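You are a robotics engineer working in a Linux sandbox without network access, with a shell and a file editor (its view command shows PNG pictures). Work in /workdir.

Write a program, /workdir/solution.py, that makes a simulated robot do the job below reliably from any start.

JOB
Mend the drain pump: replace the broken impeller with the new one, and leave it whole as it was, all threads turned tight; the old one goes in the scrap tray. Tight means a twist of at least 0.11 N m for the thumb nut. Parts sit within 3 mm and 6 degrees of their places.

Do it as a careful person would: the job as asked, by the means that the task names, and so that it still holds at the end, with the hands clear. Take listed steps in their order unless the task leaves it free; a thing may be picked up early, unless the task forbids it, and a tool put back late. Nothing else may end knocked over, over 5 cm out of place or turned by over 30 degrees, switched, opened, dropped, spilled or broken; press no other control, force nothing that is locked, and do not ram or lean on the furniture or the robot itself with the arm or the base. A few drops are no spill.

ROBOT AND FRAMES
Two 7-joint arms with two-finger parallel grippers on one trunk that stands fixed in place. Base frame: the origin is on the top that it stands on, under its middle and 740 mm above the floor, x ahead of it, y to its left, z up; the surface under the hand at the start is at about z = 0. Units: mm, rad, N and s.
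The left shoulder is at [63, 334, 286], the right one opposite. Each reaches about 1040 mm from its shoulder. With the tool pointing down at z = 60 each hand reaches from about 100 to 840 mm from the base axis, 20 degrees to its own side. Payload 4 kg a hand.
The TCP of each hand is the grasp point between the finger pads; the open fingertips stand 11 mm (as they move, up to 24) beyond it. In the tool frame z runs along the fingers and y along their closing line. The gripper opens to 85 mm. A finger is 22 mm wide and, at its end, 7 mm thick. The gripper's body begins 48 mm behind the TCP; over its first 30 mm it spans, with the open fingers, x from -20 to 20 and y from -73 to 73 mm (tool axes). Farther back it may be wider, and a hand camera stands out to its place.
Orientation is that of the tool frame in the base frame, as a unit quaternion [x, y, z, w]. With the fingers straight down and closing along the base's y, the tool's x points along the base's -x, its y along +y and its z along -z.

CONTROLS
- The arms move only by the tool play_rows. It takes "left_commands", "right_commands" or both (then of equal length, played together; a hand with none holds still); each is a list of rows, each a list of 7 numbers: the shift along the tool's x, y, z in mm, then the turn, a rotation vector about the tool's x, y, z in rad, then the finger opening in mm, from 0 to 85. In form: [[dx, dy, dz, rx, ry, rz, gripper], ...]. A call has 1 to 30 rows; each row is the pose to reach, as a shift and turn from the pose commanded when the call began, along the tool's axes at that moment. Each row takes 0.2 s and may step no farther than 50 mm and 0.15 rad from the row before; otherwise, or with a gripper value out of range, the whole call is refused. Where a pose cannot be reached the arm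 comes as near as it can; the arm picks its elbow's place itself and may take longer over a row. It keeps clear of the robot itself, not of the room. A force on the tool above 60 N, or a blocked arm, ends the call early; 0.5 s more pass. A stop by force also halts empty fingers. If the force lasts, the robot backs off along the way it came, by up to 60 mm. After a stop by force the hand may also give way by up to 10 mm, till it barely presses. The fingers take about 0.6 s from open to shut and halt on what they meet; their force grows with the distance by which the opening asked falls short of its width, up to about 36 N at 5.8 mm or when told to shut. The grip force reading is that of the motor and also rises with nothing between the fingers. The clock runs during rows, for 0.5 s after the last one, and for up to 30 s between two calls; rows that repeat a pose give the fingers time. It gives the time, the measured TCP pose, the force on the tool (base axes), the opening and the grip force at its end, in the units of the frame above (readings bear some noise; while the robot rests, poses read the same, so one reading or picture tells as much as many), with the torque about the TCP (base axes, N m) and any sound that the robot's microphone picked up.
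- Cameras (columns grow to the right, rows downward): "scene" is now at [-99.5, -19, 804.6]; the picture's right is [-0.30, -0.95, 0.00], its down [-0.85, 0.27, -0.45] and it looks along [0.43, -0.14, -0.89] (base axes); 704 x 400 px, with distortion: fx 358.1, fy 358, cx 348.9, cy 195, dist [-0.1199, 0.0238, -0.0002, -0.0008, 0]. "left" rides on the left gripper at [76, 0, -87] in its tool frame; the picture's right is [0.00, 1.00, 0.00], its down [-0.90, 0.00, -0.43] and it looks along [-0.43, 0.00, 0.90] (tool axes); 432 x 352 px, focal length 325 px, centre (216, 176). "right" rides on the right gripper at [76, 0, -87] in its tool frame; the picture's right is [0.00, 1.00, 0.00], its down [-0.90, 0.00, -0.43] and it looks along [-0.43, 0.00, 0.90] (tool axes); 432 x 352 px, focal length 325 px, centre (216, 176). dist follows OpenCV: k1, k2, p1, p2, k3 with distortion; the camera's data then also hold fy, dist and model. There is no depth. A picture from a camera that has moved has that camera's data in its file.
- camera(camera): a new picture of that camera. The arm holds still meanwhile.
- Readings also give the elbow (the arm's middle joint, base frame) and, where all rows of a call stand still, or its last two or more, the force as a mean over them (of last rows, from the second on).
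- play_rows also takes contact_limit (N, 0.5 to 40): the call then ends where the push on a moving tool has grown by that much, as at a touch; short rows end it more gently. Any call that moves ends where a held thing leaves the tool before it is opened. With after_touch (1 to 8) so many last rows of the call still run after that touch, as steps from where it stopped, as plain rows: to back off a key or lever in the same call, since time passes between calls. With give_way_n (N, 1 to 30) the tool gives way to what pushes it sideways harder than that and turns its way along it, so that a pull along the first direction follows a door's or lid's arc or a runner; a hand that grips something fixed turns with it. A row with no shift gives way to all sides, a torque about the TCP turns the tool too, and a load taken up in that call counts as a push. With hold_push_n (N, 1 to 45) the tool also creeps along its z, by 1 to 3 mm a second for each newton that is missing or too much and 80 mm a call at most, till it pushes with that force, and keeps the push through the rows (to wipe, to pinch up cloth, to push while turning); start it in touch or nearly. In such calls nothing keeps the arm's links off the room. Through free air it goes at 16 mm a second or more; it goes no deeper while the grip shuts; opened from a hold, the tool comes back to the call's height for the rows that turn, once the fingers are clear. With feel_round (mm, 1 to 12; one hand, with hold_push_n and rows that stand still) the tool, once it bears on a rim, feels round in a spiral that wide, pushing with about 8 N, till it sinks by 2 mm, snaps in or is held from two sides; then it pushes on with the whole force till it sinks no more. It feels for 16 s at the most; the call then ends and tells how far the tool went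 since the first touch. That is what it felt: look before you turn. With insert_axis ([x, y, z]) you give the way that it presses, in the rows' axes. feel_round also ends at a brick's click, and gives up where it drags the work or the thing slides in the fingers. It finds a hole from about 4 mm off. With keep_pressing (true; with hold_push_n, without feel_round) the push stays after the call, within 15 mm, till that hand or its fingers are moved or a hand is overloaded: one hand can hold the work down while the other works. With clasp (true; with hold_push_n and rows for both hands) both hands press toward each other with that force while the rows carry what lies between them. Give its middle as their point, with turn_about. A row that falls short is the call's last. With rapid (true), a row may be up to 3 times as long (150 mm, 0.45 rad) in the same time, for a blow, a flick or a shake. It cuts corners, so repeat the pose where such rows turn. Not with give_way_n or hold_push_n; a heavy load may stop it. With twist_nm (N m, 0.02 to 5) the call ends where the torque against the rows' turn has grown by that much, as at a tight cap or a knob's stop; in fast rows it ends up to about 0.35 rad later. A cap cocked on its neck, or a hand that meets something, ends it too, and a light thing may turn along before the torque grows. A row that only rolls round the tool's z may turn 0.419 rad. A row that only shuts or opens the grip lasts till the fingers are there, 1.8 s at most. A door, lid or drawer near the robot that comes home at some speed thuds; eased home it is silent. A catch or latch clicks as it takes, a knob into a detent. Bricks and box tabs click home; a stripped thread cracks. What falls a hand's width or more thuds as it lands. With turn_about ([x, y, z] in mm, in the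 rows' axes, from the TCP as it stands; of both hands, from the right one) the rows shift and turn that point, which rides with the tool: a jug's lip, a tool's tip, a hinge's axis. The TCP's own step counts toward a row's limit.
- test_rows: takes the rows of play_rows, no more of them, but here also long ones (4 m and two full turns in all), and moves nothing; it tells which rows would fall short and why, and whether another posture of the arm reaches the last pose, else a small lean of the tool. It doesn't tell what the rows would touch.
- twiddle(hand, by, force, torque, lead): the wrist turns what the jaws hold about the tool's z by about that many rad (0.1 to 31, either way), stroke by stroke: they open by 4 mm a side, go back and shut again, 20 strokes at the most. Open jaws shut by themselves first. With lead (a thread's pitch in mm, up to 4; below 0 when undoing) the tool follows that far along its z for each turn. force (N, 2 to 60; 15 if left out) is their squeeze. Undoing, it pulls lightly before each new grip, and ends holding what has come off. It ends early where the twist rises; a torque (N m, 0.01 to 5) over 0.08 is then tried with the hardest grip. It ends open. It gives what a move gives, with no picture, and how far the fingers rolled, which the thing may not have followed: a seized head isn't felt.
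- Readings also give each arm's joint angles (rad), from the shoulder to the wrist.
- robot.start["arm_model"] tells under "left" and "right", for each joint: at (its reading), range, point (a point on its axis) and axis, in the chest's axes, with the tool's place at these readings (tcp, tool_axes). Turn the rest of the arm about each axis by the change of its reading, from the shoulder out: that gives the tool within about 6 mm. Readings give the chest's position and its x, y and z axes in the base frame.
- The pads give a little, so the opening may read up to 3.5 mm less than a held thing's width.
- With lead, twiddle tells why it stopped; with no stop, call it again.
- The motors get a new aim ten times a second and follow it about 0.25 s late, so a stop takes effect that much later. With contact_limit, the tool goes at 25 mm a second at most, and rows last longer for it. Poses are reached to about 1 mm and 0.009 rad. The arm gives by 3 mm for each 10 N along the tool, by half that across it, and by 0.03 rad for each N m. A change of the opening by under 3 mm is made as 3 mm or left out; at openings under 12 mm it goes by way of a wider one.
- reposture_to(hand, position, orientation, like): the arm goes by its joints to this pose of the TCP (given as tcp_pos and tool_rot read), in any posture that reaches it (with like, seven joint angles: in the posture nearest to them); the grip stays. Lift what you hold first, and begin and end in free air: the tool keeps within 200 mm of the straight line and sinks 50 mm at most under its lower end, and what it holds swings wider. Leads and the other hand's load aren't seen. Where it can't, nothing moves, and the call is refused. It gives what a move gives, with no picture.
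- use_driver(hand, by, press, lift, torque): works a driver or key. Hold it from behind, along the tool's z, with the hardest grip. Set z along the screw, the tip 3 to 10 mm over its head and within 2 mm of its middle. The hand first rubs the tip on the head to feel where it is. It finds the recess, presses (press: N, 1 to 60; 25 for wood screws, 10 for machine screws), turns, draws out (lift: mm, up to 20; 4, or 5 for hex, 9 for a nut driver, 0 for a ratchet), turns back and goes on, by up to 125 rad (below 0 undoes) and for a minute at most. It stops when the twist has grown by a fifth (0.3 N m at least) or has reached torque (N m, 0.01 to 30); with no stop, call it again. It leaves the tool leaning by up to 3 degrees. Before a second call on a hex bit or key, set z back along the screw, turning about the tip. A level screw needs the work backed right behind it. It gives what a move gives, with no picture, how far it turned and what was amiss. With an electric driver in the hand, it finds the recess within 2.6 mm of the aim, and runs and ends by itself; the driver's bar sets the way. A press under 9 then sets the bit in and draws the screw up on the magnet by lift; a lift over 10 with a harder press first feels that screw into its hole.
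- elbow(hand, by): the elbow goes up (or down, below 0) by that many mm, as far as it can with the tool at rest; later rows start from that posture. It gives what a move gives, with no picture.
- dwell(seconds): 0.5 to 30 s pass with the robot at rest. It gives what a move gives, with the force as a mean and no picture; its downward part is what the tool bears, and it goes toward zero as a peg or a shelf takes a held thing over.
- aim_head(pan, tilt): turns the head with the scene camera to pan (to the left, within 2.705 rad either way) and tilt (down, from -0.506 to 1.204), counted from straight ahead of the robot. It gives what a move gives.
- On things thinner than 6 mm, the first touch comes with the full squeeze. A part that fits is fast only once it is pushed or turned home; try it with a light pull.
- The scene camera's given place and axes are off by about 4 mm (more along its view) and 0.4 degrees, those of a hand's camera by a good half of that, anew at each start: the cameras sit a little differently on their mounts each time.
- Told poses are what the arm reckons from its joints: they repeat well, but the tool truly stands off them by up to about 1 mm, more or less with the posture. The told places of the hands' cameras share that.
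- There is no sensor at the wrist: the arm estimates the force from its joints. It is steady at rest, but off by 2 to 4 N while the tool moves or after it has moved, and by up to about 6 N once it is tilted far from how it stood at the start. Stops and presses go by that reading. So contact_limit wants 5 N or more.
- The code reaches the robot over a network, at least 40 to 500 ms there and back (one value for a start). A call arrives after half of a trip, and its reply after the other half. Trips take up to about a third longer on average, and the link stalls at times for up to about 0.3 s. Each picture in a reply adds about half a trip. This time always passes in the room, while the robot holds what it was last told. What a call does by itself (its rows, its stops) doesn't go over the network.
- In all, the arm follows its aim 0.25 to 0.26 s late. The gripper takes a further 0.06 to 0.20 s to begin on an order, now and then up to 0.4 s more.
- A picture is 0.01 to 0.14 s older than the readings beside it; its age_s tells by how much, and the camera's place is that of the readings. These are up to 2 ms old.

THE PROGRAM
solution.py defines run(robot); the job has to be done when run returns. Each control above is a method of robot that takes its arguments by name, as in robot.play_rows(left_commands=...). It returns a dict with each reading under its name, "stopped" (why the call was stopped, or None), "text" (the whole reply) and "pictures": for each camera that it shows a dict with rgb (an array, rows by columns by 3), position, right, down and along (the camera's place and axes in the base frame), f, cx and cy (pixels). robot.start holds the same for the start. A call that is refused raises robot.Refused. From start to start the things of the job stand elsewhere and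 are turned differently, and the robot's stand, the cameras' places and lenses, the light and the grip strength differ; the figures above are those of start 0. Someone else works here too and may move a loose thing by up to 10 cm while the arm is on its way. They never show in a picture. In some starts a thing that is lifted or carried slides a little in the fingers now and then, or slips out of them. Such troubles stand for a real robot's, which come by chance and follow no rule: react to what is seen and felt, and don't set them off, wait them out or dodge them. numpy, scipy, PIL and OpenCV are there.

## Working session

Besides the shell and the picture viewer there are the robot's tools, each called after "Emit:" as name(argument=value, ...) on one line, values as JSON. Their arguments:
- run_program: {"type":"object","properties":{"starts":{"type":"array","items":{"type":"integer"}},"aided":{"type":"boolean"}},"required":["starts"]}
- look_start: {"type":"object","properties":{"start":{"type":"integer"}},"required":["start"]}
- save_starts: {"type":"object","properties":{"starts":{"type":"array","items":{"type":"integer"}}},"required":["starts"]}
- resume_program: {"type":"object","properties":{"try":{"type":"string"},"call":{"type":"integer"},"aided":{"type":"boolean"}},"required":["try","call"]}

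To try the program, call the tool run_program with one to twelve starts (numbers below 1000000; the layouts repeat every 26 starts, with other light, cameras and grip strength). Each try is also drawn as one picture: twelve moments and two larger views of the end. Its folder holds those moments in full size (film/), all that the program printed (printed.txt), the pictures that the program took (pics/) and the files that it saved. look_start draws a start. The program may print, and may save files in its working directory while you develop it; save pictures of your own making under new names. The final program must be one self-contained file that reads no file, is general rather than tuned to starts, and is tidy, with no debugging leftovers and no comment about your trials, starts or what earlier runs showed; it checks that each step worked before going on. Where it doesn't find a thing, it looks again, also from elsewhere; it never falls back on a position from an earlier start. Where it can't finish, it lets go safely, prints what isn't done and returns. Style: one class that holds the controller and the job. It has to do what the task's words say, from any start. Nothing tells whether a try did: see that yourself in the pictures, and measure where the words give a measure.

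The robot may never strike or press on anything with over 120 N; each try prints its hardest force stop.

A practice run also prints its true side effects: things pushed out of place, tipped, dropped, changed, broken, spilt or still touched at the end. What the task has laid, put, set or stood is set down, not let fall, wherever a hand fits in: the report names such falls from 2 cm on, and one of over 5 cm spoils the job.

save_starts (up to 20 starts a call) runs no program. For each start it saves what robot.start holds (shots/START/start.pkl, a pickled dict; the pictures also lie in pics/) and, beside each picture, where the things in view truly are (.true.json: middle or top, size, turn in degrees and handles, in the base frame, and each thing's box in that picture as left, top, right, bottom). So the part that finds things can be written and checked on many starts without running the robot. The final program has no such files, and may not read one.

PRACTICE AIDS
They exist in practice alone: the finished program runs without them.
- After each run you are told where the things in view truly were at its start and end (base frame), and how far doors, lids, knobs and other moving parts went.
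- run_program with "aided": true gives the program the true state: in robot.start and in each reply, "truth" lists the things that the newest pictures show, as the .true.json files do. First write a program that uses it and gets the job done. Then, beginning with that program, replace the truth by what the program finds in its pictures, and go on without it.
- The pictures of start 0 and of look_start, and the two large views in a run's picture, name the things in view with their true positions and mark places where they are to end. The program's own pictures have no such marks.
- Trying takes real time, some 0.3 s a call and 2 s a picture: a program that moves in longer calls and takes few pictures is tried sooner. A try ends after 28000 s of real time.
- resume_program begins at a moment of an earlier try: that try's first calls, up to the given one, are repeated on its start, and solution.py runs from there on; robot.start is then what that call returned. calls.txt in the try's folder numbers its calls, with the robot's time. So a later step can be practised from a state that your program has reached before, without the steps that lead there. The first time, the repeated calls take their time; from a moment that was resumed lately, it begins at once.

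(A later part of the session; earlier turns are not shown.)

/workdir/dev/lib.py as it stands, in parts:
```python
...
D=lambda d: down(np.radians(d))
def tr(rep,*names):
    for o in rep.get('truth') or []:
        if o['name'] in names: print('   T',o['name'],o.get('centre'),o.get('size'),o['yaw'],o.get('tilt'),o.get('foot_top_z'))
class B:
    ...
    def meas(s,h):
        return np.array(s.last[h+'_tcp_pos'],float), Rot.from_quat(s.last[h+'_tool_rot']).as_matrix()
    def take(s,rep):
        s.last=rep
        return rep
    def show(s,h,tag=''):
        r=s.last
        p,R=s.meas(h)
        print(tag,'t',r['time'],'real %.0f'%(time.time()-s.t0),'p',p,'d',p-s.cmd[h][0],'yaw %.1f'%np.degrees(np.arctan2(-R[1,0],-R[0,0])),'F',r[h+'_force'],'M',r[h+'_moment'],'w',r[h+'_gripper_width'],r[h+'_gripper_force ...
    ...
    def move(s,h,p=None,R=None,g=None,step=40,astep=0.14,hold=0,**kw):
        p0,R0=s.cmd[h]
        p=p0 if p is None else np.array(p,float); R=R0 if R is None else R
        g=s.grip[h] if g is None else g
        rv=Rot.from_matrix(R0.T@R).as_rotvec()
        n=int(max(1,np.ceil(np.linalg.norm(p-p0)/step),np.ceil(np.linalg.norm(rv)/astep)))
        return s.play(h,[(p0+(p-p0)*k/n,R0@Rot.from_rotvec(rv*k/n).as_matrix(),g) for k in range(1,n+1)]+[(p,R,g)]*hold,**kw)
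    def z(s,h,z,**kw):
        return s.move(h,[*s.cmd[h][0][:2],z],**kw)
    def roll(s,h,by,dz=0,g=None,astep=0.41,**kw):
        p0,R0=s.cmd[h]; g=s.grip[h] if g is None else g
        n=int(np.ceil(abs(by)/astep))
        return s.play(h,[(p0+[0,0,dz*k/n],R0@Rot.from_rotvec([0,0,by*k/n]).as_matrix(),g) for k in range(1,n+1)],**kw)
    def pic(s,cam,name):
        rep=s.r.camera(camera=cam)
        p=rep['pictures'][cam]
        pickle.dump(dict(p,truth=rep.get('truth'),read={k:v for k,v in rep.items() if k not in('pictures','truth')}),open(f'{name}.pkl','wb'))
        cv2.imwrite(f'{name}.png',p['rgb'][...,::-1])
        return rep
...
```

View /workdir/dev/b.png

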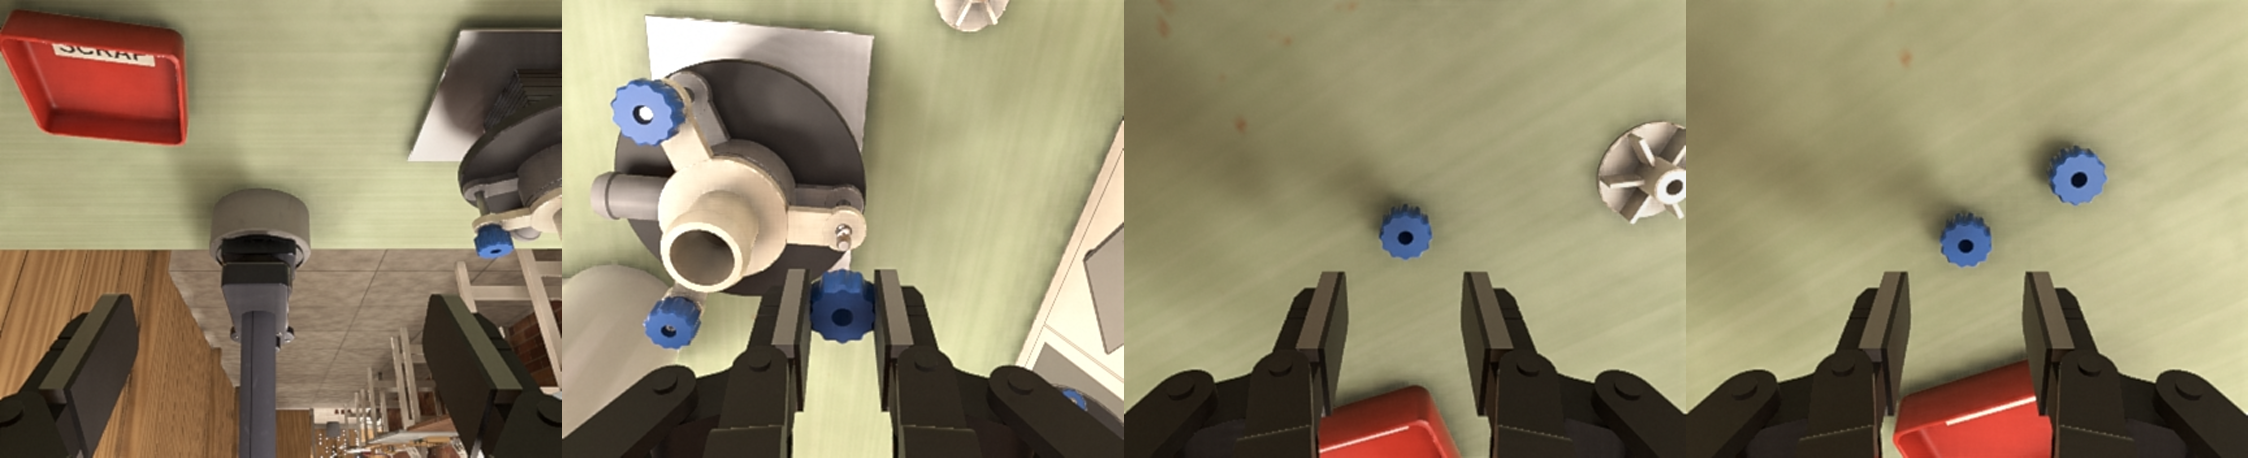

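```bash
cd /workdir; cat >> dev/lib.py <<'EOF'
def get(rep,name,near=None):
    c=[o for o in rep['truth'] if o['name']==name and 'centre' in o]
    if near is not None: c.sort(key=lambda o:np.linalg.norm(np.array(o['centre'][:2])-near))
    return c[0]
EOF
cat > dev/e4.py <<'EOF'
ALL=('thumb nut','pump motor','inlet cover','pump chamber','broken impeller','new impeller')
def run(robot):
    b=B(robot); h='left'
    b.z(h,200); b.move(h,[160,-200,200],D(170)); rep=b.pic(h,'p0'); tr(rep,*ALL)
    n=np.array(get(rep,'thumb nut',[144,-244])['centre'][:2])
    b.move(h,[*n,160],D(190),g=31); b.z(h,123,step=10); b.show(h,'at nut')
    b.roll(h,0.7); b.show(h,'back'); span=2.2; tot=0
    while True:
        b.move(h,g=18); b.roll(h,-span,dz=span/2/np.pi); tot+=span
        if tot>40: break
        b.move(h,g=29); b.roll(h,span)
    b.show(h,'done')
    b.z(h,b.cmd[h][0][2]+12,step=3,contact_limit=6); b.show(h,'lifted')
    b.z(h,165); tr(b.pic(h,f'held2'),*ALL)
    b.move(h,[350,25,165],D(150)); b.z(h,40); b.z(h,20,step=2,contact_limit=5); b.show(h,'set down')
    b.move(h,g=36); b.z(h,200)
    for i,y in enumerate((100,170,240)):
        b.move(h,[160,-195,190],D(y)); rep=b.pic(h,f'nonuts{i}')
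    tr(rep,*ALL)
    m=get(rep,'pump motor'); c=np.array(m['centre'][:2]); a=m['yaw']+90
    b.move(h,[*c,170],D(a+180),g=44); b.z(h,130,step=10); b.pic(h,'cover_pre'); b.move(h,g=0); b.show(h,'cover grip'); b.pic(h,'cover_grip')
    b.z(h,155,step=3,contact_limit=8); b.show(h,'cover lift'); tr(b.pic(h,'cover_held'),*ALL)
    b.z(h,175); b.move(h,[330,150,175],D(180)); b.z(h,50); b.z(h,30,step=2,contact_limit=5); b.show(h,'cover down')
    b.move(h,g=50); b.z(h,110); tr(b.pic(h,'cover_laid'),*ALL); b.z(h,190)
    for i,y in enumerate((100,170,240)):
        b.move(h,[*c,170],D(y),g=85); rep=b.pic(h,f'nocover{i}')
    tr(rep,*ALL)
    m=get(rep,'pump motor'); c=np.array(m['centre'][:2]); a=m['yaw']+90
    b.move(h,[*c,150],D(a+180),g=66); b.z(h,99,step=5,contact_limit=8); b.show(h,'at chamber'); b.pic(h,'ch_pre'); b.move(h,g=0); b.show(h,'chamber grip'); b.pic(h,'ch_grip')
    b.z(h,152,step=4,contact_limit=8); b.show(h,'chamber lift'); tr(b.pic(h,'ch_held'),*ALL)
    b.z(h,175); b.move(h,[300,-20,175],D(180)); b.move(h,[450,80,175],D(180)); b.z(h,50); b.z(h,25,step=2,contact_limit=5); b.show(h,'chamber down')
    b.move(h,g=75); b.z(h,110); tr(b.pic(h,'ch_laid'),*ALL); b.z(h,190); b.move(h,[300,-20,190])
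    for i,y in enumerate((100,170,240)):
        b.move(h,[*c,150],D(y),g=85); rep=b.pic(h,f'open{i}')
    tr(rep,*ALL)
    b.move(h,[*c,125],D(180)); b.pic(h,'open3')
EOF
cat dev/lib.py dev/e4.py > solution.py
```

```text
(no output)
```

Emit:
resume_program(try="005_start26", call=127, aided=true)

```text
start 26: the program ran to its end; ended at 560 s after 140 calls; force stops 2, the hardest at 84 N; side effects: dp motor was pushed out of place; dp nut2 is still touched; picture: runs/006_start26/film.png
truly, at the start (base frame, mm): new impeller middle [271.0, -99.0, 11.0], turned -113.0 degrees; pump chamber middle [160.0, -200.0, 76.0], turned -90.0 degrees; inlet cover middle [175.0, -200.0, 108.0], turned -90.0 degrees; thumb nut middle [210.0, -200.0, 104.0], turned -90.0 degrees; thumb nut middle [139.0, -155.0, 104.0], turned -90.0 degrees; thumb nut middle [139.0, -245.0, 104.0], turned -90.0 degrees; scrap tray top [183.0, 92.0, 4.0], turned -98.0 degrees; leaflet middle [461.0, -259.0, 133.0], turned -94.0 degrees
truly, at the end (base frame, mm): new impeller middle [397.0, 102.0, 11.0], turned -174.0 degrees; pump chamber middle [336.0, 75.0, 83.0], turned -38.0 degrees; inlet cover middle [339.0, 80.0, 125.0], turned -39.0 degrees; thumb nut middle [306.0, 150.0, 8.0], turned 103.0 degrees; thumb nut middle [355.0, 27.0, 113.0], turned -132.0 degrees; scrap tray top [183.0, 92.0, 4.0], turned -98.0 degrees; pump motor middle [338.0, 78.0, 62.0], turned -39.0 degrees; scrap tray middle [183.0, 92.0, 13.0], turned -98.0 degrees; leaflet middle [461.0, -259.0, 133.0], turned -94.0 degrees
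1  98.9] d [-0.4  0.1 -0.1] yaw -132.0 F [-0.7, -1.5, 0.9] M [0.16, -0.05, 0.02] w 66.3 0.0 q7 -1.445  ['stops so far: 2, the hardest at 84 N']
chamber grip t 526.3 real 598 p [337.   68.9  99.4] d [ 0.  -0.1  0.4] yaw -132.0 F [-0.2, -2.3, 1.5] M [0.29, -0.04, 0.02] w 54.0 41.1 q7 -1.445  ['stops so far: 2, the hardest at 84 N']
chamber lift t 528.6 real 606 p [337.4  68.3 110.5] d [0. 0. 0.] yaw -132.0 F [-1.6, -4.8, -2.5] M [0.21, 0.0, 0.13] w 54.0 41.5 q7 -1.452 stopped in row 5 (left hand): the force on the tool changed by as much as was asked; the commanded pose now lies on the row's line, as far along as the tool got ['stops so far: 2, the hardest at 84 N']
   T new impeller [393.0, 92.0, 11.0] [41.0, 41.0, 21.0] -174.0 0 [0.0, 21.0]
   T pump chamber [335.0, 65.0, 95.0] [110.0, 120.0, 28.0] -42.0 9 [71.0, 118.0]
   T inlet cover [342.0, 69.0, 135.0] [110.0, 90.0, 36.0] -40.0 17 [97.0, 172.0]
   T thumb nut [333.0, 96.0, 9.0] [21.0, 21.0, 16.0] 45.0 6 [-1.0, 18.0]
   T thumb nut [311.0, 134.0, 8.0] [21.0, 21.0, 16.0] 107.0 1 [0.0, 16.0]
   T thumb nut [352.0, 18.0, 116.0] [21.0, 21.0, 16.0] -129.0 6 [107.0, 126.0]
   T pump motor [337.0, 68.0, 63.0] [150.0, 122.0, 109.0] -42.0 6 [0.0, 126.0]
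chamber down t 539.5 real 621 p [450.3  79.7  24.6] d [ 0.3 -0.3 -0.4] yaw -179.9 F [-0.8, -0.8, -0.6] M [0.16, -0.11, 0.14] w 0.0 33.8 q7 -0.536  ['stops so far: 2, the hardest at 84 N']
   T new impeller [397.0, 101.0, 11.0] [41.0, 41.0, 21.0] -174.0 0 [0.0, 21.0]
   T pump chamber [336.0, 76.0, 83.0] [110.0, 120.0, 28.0] -38.0 8 [61.0, 106.0]
   T inlet cover [339.0, 80.0, 125.0] [110.0, 90.0, 36.0] -39.0 20 [91.0, 159.0]
   T thumb nut [338.0, 110.0, 8.0] [21.0, 21.0, 16.0] 78.0 0 [0.0, 16.0]
   T thumb nut [306.0, 150.0, 8.0] [21.0, 21.0, 16.0] 103.0 0 [0.0, 16.0]
   T thumb nut [355.0, 27.0, 113.0] [21.0, 21.0, 16.0] -127.0 8 [104.0, 123.0]
   T pump motor [338.0, 78.0, 62.0] [150.0, 122.0, 109.0] -39.0 8 [-1.0, 125.0]
   T new impeller [397.0, 101.0, 11.0] [41.0, 41.0, 21.0] -174.0 0 [0.0, 21.0]
   T pump chamber [336.0, 76.0, 83.0] [110.0, 120.0, 28.0] -38.0 8 [61.0, 106.0]
   T inlet cover [339.0, 80.0, 125.0] [110.0, 90.0, 36.0] -39.0 20 [91.0, 159.0]
   T thumb nut [338.0, 110.0, 8.0] [21.0, 21.0, 16.0] 78.0 0 [0.0, 16.0]
   T thumb nut [306.0, 150.0, 8.0] [21.0, 21.0, 16.0] 103.0 0 [0.0, 16.0]
   T thumb nut [355.0, 27.0, 113.0] [21.0, 21.0, 16.0] -127.0 8 [104.0, 123.0]
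   T pump motor [338.0, 78.0, 62.0] [150.0, 122.0, 109.0] -39.0 8 [-1.0, 125.0]
```

```bash
cd /workdir; ls runs; cut -c1-230 runs/006*/printed.txt
```

```text
003_start0
004_start0
005_start0
005_start26
006_start26
   T new impeller [271.0, -99.0, 11.0] [41.0, 41.0, 21.0] -113.0 0 [0.0, 21.0]
   T pump chamber [161.0, -196.0, 76.0] [110.0, 120.0, 28.0] -85.0 0 [62.0, 90.0]
   T inlet cover [175.0, -195.0, 108.0] [110.0, 90.0, 36.0] -85.0 0 [90.0, 126.0]
   T thumb nut [300.0, 0.0, 8.0] [21.0, 21.0, 16.0] 15.0 0 [0.0, 16.0]
   T thumb nut [297.0, 52.0, 8.0] [21.0, 21.0, 16.0] 94.0 0 [0.0, 16.0]
   T thumb nut [144.0, -244.0, 104.0] [21.0, 21.0, 16.0] -85.0 0 [96.0, 112.0]
   T broken impeller [161.0, -196.0, 74.0] [41.0, 41.0, 21.0] -85.0 0 [64.0, 85.0]
   T pump motor [161.0, -196.0, 55.0] [150.0, 122.0, 109.0] -85.0 0 [0.0, 109.0]
at nut t 309.9 real 14 p [ 146.7 -238.4  134.1] d [ 2.7  5.6 11.1] yaw -173.6 F [-0.8, -2.3, 7.0] M [0.3, -0.15, -0.14] w 32.1 1.5 q7 -1.862  []
back t 311.2 real 18 p [ 144.8 -238.1  130.9] d [0.8 5.9 7.9] yaw 146.3 F [-2.1, -3.8, 3.3] M [0.31, -0.1, -0.16] w 30.9 0.0 q7 -1.419  []
done t 463.1 real 443 p [ 146.  -236.5  137.1] d [2.   7.5  7.45] yaw -87.2 F [0.4, -1.0, 2.1] M [0.06, 0.21, -0.05] w 21.3 20.1 q7 -2.96  []
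lifted t 464.4 real 447 p [ 146.  -236.5  137. ] d [ 2.    7.5  -4.65] yaw -87.6 F [0.4, -0.9, 2.3] M [0.08, 0.21, -0.05] w 21.3 19.5 q7 -2.955  ['left hand out of reach, approached as far as the arm can: row 2 (row 2: the arm wou
   T new impeller [271.0, -99.0, 11.0] [41.0, 41.0, 21.0] -113.0 0 [0.0, 21.0]
   T pump chamber [163.0, -190.0, 76.0] [110.0, 120.0, 28.0] -85.0 0 [62.0, 90.0]
   T inlet cover [178.0, -188.0, 108.0] [110.0, 90.0, 36.0] -85.0 0 [90.0, 126.0]
   T thumb nut [300.0, 0.0, 8.0] [21.0, 21.0, 16.0] 15.0 0 [0.0, 16.0]
   T thumb nut [297.0, 52.0, 8.0] [21.0, 21.0, 16.0] 94.0 0 [0.0, 16.0]
   T thumb nut [146.0, -236.0, 110.0] [21.0, 21.0, 16.0] 91.0 0 [102.0, 118.0]
   T broken impeller [163.0, -190.0, 74.0] [41.0, 41.0, 21.0] -85.0 0 [64.0, 85.0]
   T pump motor [163.0, -190.0, 55.0] [150.0, 122.0, 109.0] -85.0 0 [0.0, 109.0]
set down t 473.4 real 491 p [373.2  16.3 118.4] d [0. 0. 0.] yaw 146.6 F [1.0, -2.0, 0.1] M [0.35, -0.22, 0.08] w 20.4 18.0 q7 -0.483 stopped in row 3 (left hand): the force on the tool changed by as much as was asked; the command
   T new impeller [388.0, 71.0, 11.0] [41.0, 41.0, 21.0] -170.0 0 [0.0, 21.0]
   T pump chamber [322.0, 6.0, 76.0] [110.0, 120.0, 28.0] 40.0 0 [62.0, 90.0]
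   T inlet cover [313.0, 17.0, 108.0] [110.0, 90.0, 36.0] 40.0 0 [90.0, 126.0]
   T thumb nut [309.0, 90.0, 8.0] [21.0, 21.0, 16.0] 84.0 0 [0.0, 16.0]
   T thumb nut [291.0, 75.0, 8.0] [21.0, 21.0, 16.0] 139.0 0 [0.0, 16.0]
   T thumb nut [370.0, 18.0, 109.0] [21.0, 21.0, 16.0] -48.0 0 [101.0, 117.0]
   T pump motor [322.0, 6.0, 55.0] [150.0, 122.0, 109.0] 40.0 0 [0.0, 109.0]
cover grip t 494.2 real 519 p [320.4   6.  128.9] d [-1.6  0.  -1.1] yaw -50.1 F [-0.6, -3.2, 3.3] M [0.51, -0.16, 0.09] w 30.0 42.0 q7 -2.89  ['stops so far: 1, the hardest at 60 N']
cover lift t 496.6 real 529 p [320.4   6.5 134.8] d [0. 0. 0.] yaw -49.9 F [1.6, -2.9, -2.0] M [0.33, -0.21, 0.02] w 30.0 42.3 q7 -2.887 stopped in row 5 (left hand): the force on the tool changed by as much as was asked; the comm
   T new impeller [388.0, 71.0, 11.0] [41.0, 41.0, 21.0] -170.0 0 [0.0, 21.0]
   T pump chamber [321.0, 6.0, 76.0] [110.0, 120.0, 28.0] 40.0 0 [62.0, 90.0]
   T inlet cover [312.0, 17.0, 114.0] [110.0, 90.0, 36.0] 40.0 0 [95.0, 132.0]
   T thumb nut [309.0, 90.0, 8.0] [21.0, 21.0, 16.0] 84.0 0 [0.0, 16.0]
   T thumb nut [291.0, 75.0, 8.0] [21.0, 21.0, 16.0] 139.0 0 [0.0, 16.0]
   T thumb nut [370.0, 19.0, 109.0] [21.0, 21.0, 16.0] -48.0 0 [101.0, 117.0]
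   T pump motor [322.0, 6.0, 55.0] [150.0, 122.0, 109.0] 40.0 0 [0.0, 109.0]
cover down t 505.1 real 563 p [329.5 120.7 130.5] d [0. 0. 0.] yaw -153.3 F [-1.8, -2.8, 1.8] M [0.47, -0.43, 0.07] w 0.0 32.1 q7 -1.047 stopped in row 2 (left hand): the force on the tool changed by as much as was asked; the comm
   T new impeller [393.0, 92.0, 11.0] [41.0, 41.0, 21.0] -174.0 0 [0.0, 21.0]
   T pump chamber [334.0, 68.0, 84.0] [110.0, 120.0, 28.0] -42.0 8 [62.0, 106.0]
   T inlet cover [345.0, 76.0, 121.0] [110.0, 90.0, 36.0] -42.0 9 [92.0, 150.0]
   T thumb nut [333.0, 95.0, 9.0] [21.0, 21.0, 16.0] 45.0 7 [-1.0, 18.0]
   T thumb nut [313.0, 136.0, 8.0] [21.0, 21.0, 16.0] 106.0 0 [0.0, 16.0]
   T thumb nut [352.0, 19.0, 114.0] [21.0, 21.0, 16.0] -130.0 8 [105.0, 124.0]
   T pump motor [337.0, 71.0, 63.0] [150.0, 122.0, 109.0] -42.0 8 [0.0, 125.0]
   T new impeller [393.0, 92.0, 11.0] [41.0, 41.0, 21.0] -174.0 0 [0.0, 21.0]
   T pump chamber [334.0, 66.0, 83.0] [110.0, 120.0, 28.0] -42.0 8 [61.0, 106.0]
   T inlet cover [345.0, 73.0, 121.0] [110.0, 90.0, 36.0] -41.0 10 [93.0, 149.0]
   T thumb nut [333.0, 95.0, 9.0] [21.0, 21.0, 16.0] 45.0 8 [-1.0, 18.0]
   T thumb nut [313.0, 135.0, 8.0] [21.0, 21.0, 16.0] 106.0 0 [0.0, 16.0]
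   T thumb nut [352.0, 17.0, 113.0] [21.0, 21.0, 16.0] -130.0 8 [104.0, 123.0]
   T broken impeller [335.0, 67.0, 82.0] [41.0, 41.0, 21.0] -42.0 8 [68.0, 95.0]
   T pump motor [337.0, 69.0, 62.0] [150.0, 122.0, 109.0] -42.0 8 [-1.0, 126.0]
at chamber t 523.9 real 593 p [336.6  69.1  98.9] d [-0.4  0.1 -0.1] yaw -132.0 F [-0.7, -1.5, 0.9] M [0.16, -0.05, 0.02] w 66.3 0.0 q7 -1.445  ['stops so far: 2, the hardest at 84 N']
chamber grip t 526.3 real 598 p [337.   68.9  99.4] d [ 0.  -0.1  0.4] yaw -132.0 F [-0.2, -2.3, 1.5] M [0.29, -0.04, 0.02] w 54.0 41.1 q7 -1.445  ['stops so far: 2, the hardest at 84 N']
chamber lift t 528.6 real 606 p [337.4  68.3 110.5] d [0. 0. 0.] yaw -132.0 F [-1.6, -4.8, -2.5] M [0.21, 0.0, 0.13] w 54.0 41.5 q7 -1.452 stopped in row 5 (left hand): the force on the tool changed by as much as was asked; the co
   T new impeller [393.0, 92.0, 11.0] [41.0, 41.0, 21.0] -174.0 0 [0.0, 21.0]
   T pump chamber [335.0, 65.0, 95.0] [110.0, 120.0, 28.0] -42.0 9 [71.0, 118.0]
   T inlet cover [342.0, 69.0, 135.0] [110.0, 90.0, 36.0] -40.0 17 [97.0, 172.0]
   T thumb nut [333.0, 96.0, 9.0] [21.0, 21.0, 16.0] 45.0 6 [-1.0, 18.0]
   T thumb nut [311.0, 134.0, 8.0] [21.0, 21.0, 16.0] 107.0 1 [0.0, 16.0]
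   T thumb nut [352.0, 18.0, 116.0] [21.0, 21.0, 16.0] -129.0 6 [107.0, 126.0]
   T pump motor [337.0, 68.0, 63.0] [150.0, 122.0, 109.0] -42.0 6 [0.0, 126.0]
chamber down t 539.5 real 621 p [450.3  79.7  24.6] d [ 0.3 -0.3 -0.4] yaw -179.9 F [-0.8, -0.8, -0.6] M [0.16, -0.11, 0.14] w 0.0 33.8 q7 -0.536  ['stops so far: 2, the hardest at 84 N']
   T new impeller [397.0, 101.0, 11.0] [41.0, 41.0, 21.0] -174.0 0 [0.0, 21.0]
   T pump chamber [336.0, 76.0, 83.0] [110.0, 120.0, 28.0] -38.0 8 [61.0, 106.0]
   T inlet cover [339.0, 80.0, 125.0] [110.0, 90.0, 36.0] -39.0 20 [91.0, 159.0]
   T thumb nut [338.0, 110.0, 8.0] [21.0, 21.0, 16.0] 78.0 0 [0.0, 16.0]
   T thumb nut [306.0, 150.0, 8.0] [21.0, 21.0, 16.0] 103.0 0 [0.0, 16.0]
   T thumb nut [355.0, 27.0, 113.0] [21.0, 21.0, 16.0] -127.0 8 [104.0, 123.0]
   T pump motor [338.0, 78.0, 62.0] [150.0, 122.0, 109.0] -39.0 8 [-1.0, 125.0]
   T new impeller [397.0, 101.0, 11.0] [41.0, 41.0, 21.0] -174.0 0 [0.0, 21.0]
   T pump chamber [336.0, 76.0, 83.0] [110.0, 120.0, 28.0] -38.0 8 [61.0, 106.0]
   T inlet cover [339.0, 80.0, 125.0] [110.0, 90.0, 36.0] -39.0 20 [91.0, 159.0]
   T thumb nut [338.0, 110.0, 8.0] [21.0, 21.0, 16.0] 78.0 0 [0.0, 16.0]
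   T thumb nut [306.0, 150.0, 8.0] [21.0, 21.0, 16.0] 103.0 0 [0.0, 16.0]
   T thumb nut [355.0, 27.0, 113.0] [21.0, 21.0, 16.0] -127.0 8 [104.0, 123.0]
   T pump motor [338.0, 78.0, 62.0] [150.0, 122.0, 109.0] -39.0 8 [-1.0, 125.0]
```

```bash
cd /workdir; grep -n 'out of reach' runs/006_start26/printed.txt | cut -c1-700 | head -5; ls runs/006_start26; cat dev/kin.py | head -12
```

```text
12:lifted t 464.4 real 447 p [ 146.  -236.5  137. ] d [ 2.    7.5  -4.65] yaw -87.6 F [0.4, -0.9, 2.3] M [0.08, 0.21, -0.05] w 21.3 19.5 q7 -2.955  ['left hand out of reach, approached as far as the arm can: row 2 (row 2: the arm would meet the other arm; short by 6.0 mm and 0.0 rad)']
calls.txt
ch_grip.pkl
ch_grip.png
ch_held.pkl
ch_held.png
ch_laid.pkl
ch_laid.png
ch_pre.pkl
ch_pre.png
cover_grip.pkl
cover_grip.png
cover_held.pkl
cover_held.png
cover_laid.pkl
cover_laid.png
cover_pre.pkl
cover_pre.png
film
film.png
held2.pkl
held2.png
nocover0.pkl
nocover0.png
nocover1.pkl
nocover1.png
nocover2.pkl
nocover2.png
nonuts0.pkl
nonuts0.png
nonuts1.pkl
nonuts1.png
nonuts2.pkl
nonuts2.png
open0.pkl
open0.png
open1.pkl
open1.png
open2.pkl
open2.png
open3.pkl
open3.png
p0.pkl
p0.png
pics
printed.txt
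solution.py
import numpy as np, pickle, json
from scipy.spatial.transform import Rotation as Rot
def fk(m,q,chest):
    R=np.eye(3); t=np.zeros(3); pts=[]; axs=[]
    for i in range(7):
        p=np.array(m['point'][i]); a=np.array(m['axis'][i]); a=a/np.linalg.norm(a)
        pts.append(R@p+t+chest); axs.append(R@a)
        Q=Rot.from_rotvec(a*(q[i]-m['at'][i])).as_matrix()
        t=R@(p-Q@p)+t; R=R@Q
    return np.array(pts),np.array(axs),R@np.array(m['tcp'])+t+chest,R@np.array(m['tool_axes']).T
if __name__=='__main__':
    for s in (0,1,13):
```

View /workdir/runs/006_start26/film.png

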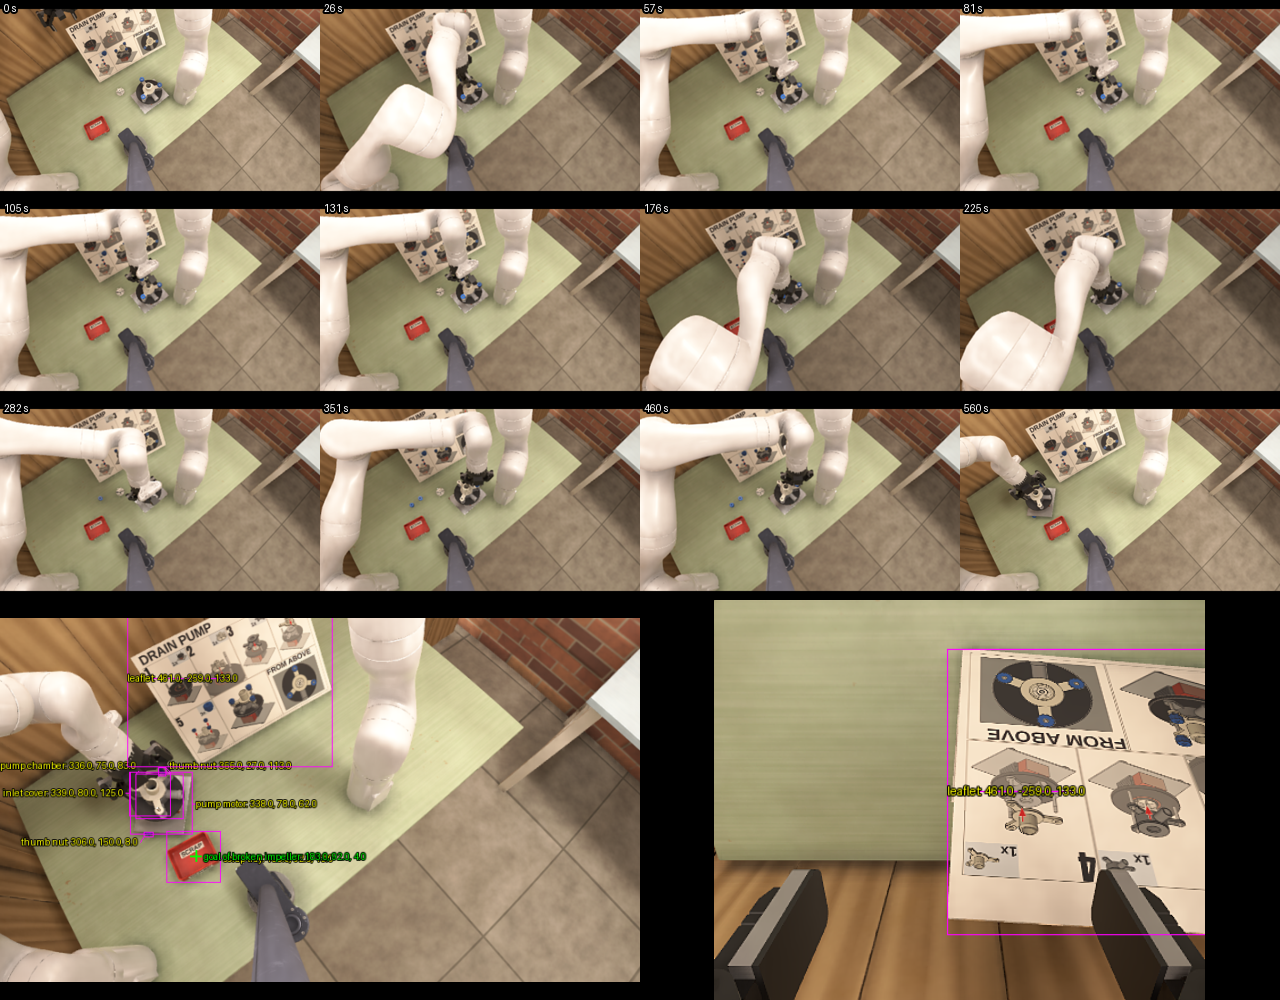

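```bash
cd /workdir; cat >> dev/lib.py <<'EOF'
def fk(m,q,chest):
    R=np.eye(3); t=np.zeros(3); pts=[]; axs=[]
    for i in range(7):
        p=np.array(m['point'][i]); a=np.array(m['axis'][i]); a=a/np.linalg.norm(a)
        pts.append(R@p+t+chest); axs.append(R@a)
        Q=Rot.from_rotvec(a*(q[i]-m['at'][i])).as_matrix()
        t=R@(p-Q@p)+t; R=R@Q
    return np.array(pts),np.array(axs),R@np.array(m['tcp'])+t+chest,R@np.array(m['tool_axes']).T
def joints(b,h,q,n=1):
    m=b.r.start['arm_model'][h]; q0=np.array(b.last[h+'_joint angles'])
    for k in range(1,n+1):
        qq=q0+(np.array(q)-q0)*k/n
        _,_,p,R=fk(m,qq,np.array([0,0,285.7]))
        b.take(b.r.reposture_to(hand=h,position=list(map(float,p)),orientation=list(map(float,Rot.from_matrix(R).as_quat())),like=list(map(float,qq))))
        b.cmd[h]=b.meas(h)
def test(b,h,poses):
    a,A=b.cmd[h]; rows=[]; prev=np.zeros(3)
    for q,Q,g in poses:
        rv=Rot.from_matrix(A.T@Q).as_rotvec(); n=np.linalg.norm(rv)
        if n>1e-6: rv=min((rv*(1+k*2*np.pi/n) for k in(-2,-1,0,1,2)),key=lambda v:np.linalg.norm(v-prev))
        prev=rv
        rows.append(list(map(float,[*(A.T@(q-a)),*rv,g])))
    return b.r.test_rows(**{h+'_commands':rows})['text']
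def park(b,c):
    W,H=('left','right') if c[1]<-1 else ('right','left')
    sg=1 if H=='left' else -1
    d=np.arctan2(c[1]-330*sg,c[0]-60)
    q=np.array(b.last[H+'_joint angles'])
    joints(b,H,[q[0],-0.2,0,1.0,0,1.2,q[6]],2)
    joints(b,H,[-sg*d,-0.55,0,0.8,0,1.2,q[6]],2)
    return W,H
EOF
cat > dev/e5.py <<'EOF'
import re
def run(robot):
    b=B(robot); rep=robot.start
    m=get(rep,'pump chamber'); c=np.array(m['centre'][:2]); a=np.radians(m['yaw']+90)
    h,H=park(b,c); b.show(H,'parked'); print(b.last[H+'_joint angles'])
    b.pic(H,'hview')
    robot.aim_head(pan=float(np.arctan2(c[1],c[0]+160)),tilt=1.2); b.pic('scene','head0')
    sg=1 if h=='left' else -1
    d=np.degrees(np.arctan2(c[1]-330*sg,c[0]-60))
    b.z(h,330)
    b.move(h,[*c,330],D(-sg*-60)); b.move(h,[*c,200],D(d+180)); b.show(h,'over'); print(b.last[h+'_joint angles'],b.last[h+'_elbow'])
    b.take(robot.elbow(hand=h,by=200)); b.show(h,'elbow'); print(b.last[h+'_joint angles'],b.last[h+'_elbow']); b.cmd[h]=(b.cmd[h][0],D(d+180))
    Q=np.array([[np.cos(a),-np.sin(a)],[np.sin(a),np.cos(a)]])
    for n in ([50,0],[-21,45],[-21,-45],[0,0]):
        p=c+Q@n
        for z in (123,160):
          for s in (1,-1):
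            poses=[(np.array([*p,200.]),D(d+180),30)]+[(np.array([*p,z]),D(d+180+s*10*k),30) for k in range(0,17)]
            t=test(b,h,poses)
            mm=re.search(r'short: row ([\d, ]+) \(row \d+: ([^;]*)',t)
            print(n,'%.0f'%np.hypot(p[0]-60,p[1]+330*sg),z,s,'ok' if not mm else ([(int(x)-2)*10*s for x in mm.group(1).split(',')],mm.group(2)))
    for i,y in enumerate((0,70,-70)):
        b.move(h,[*c,185],D(d+180+y)); b.pic(h,f'pump{i}')
        if i==1: b.move(h,[*c,185],D(d+180))
    b.show(h)
EOF
cat dev/lib.py dev/e5.py > solution.py
```

```text
(no output)
```

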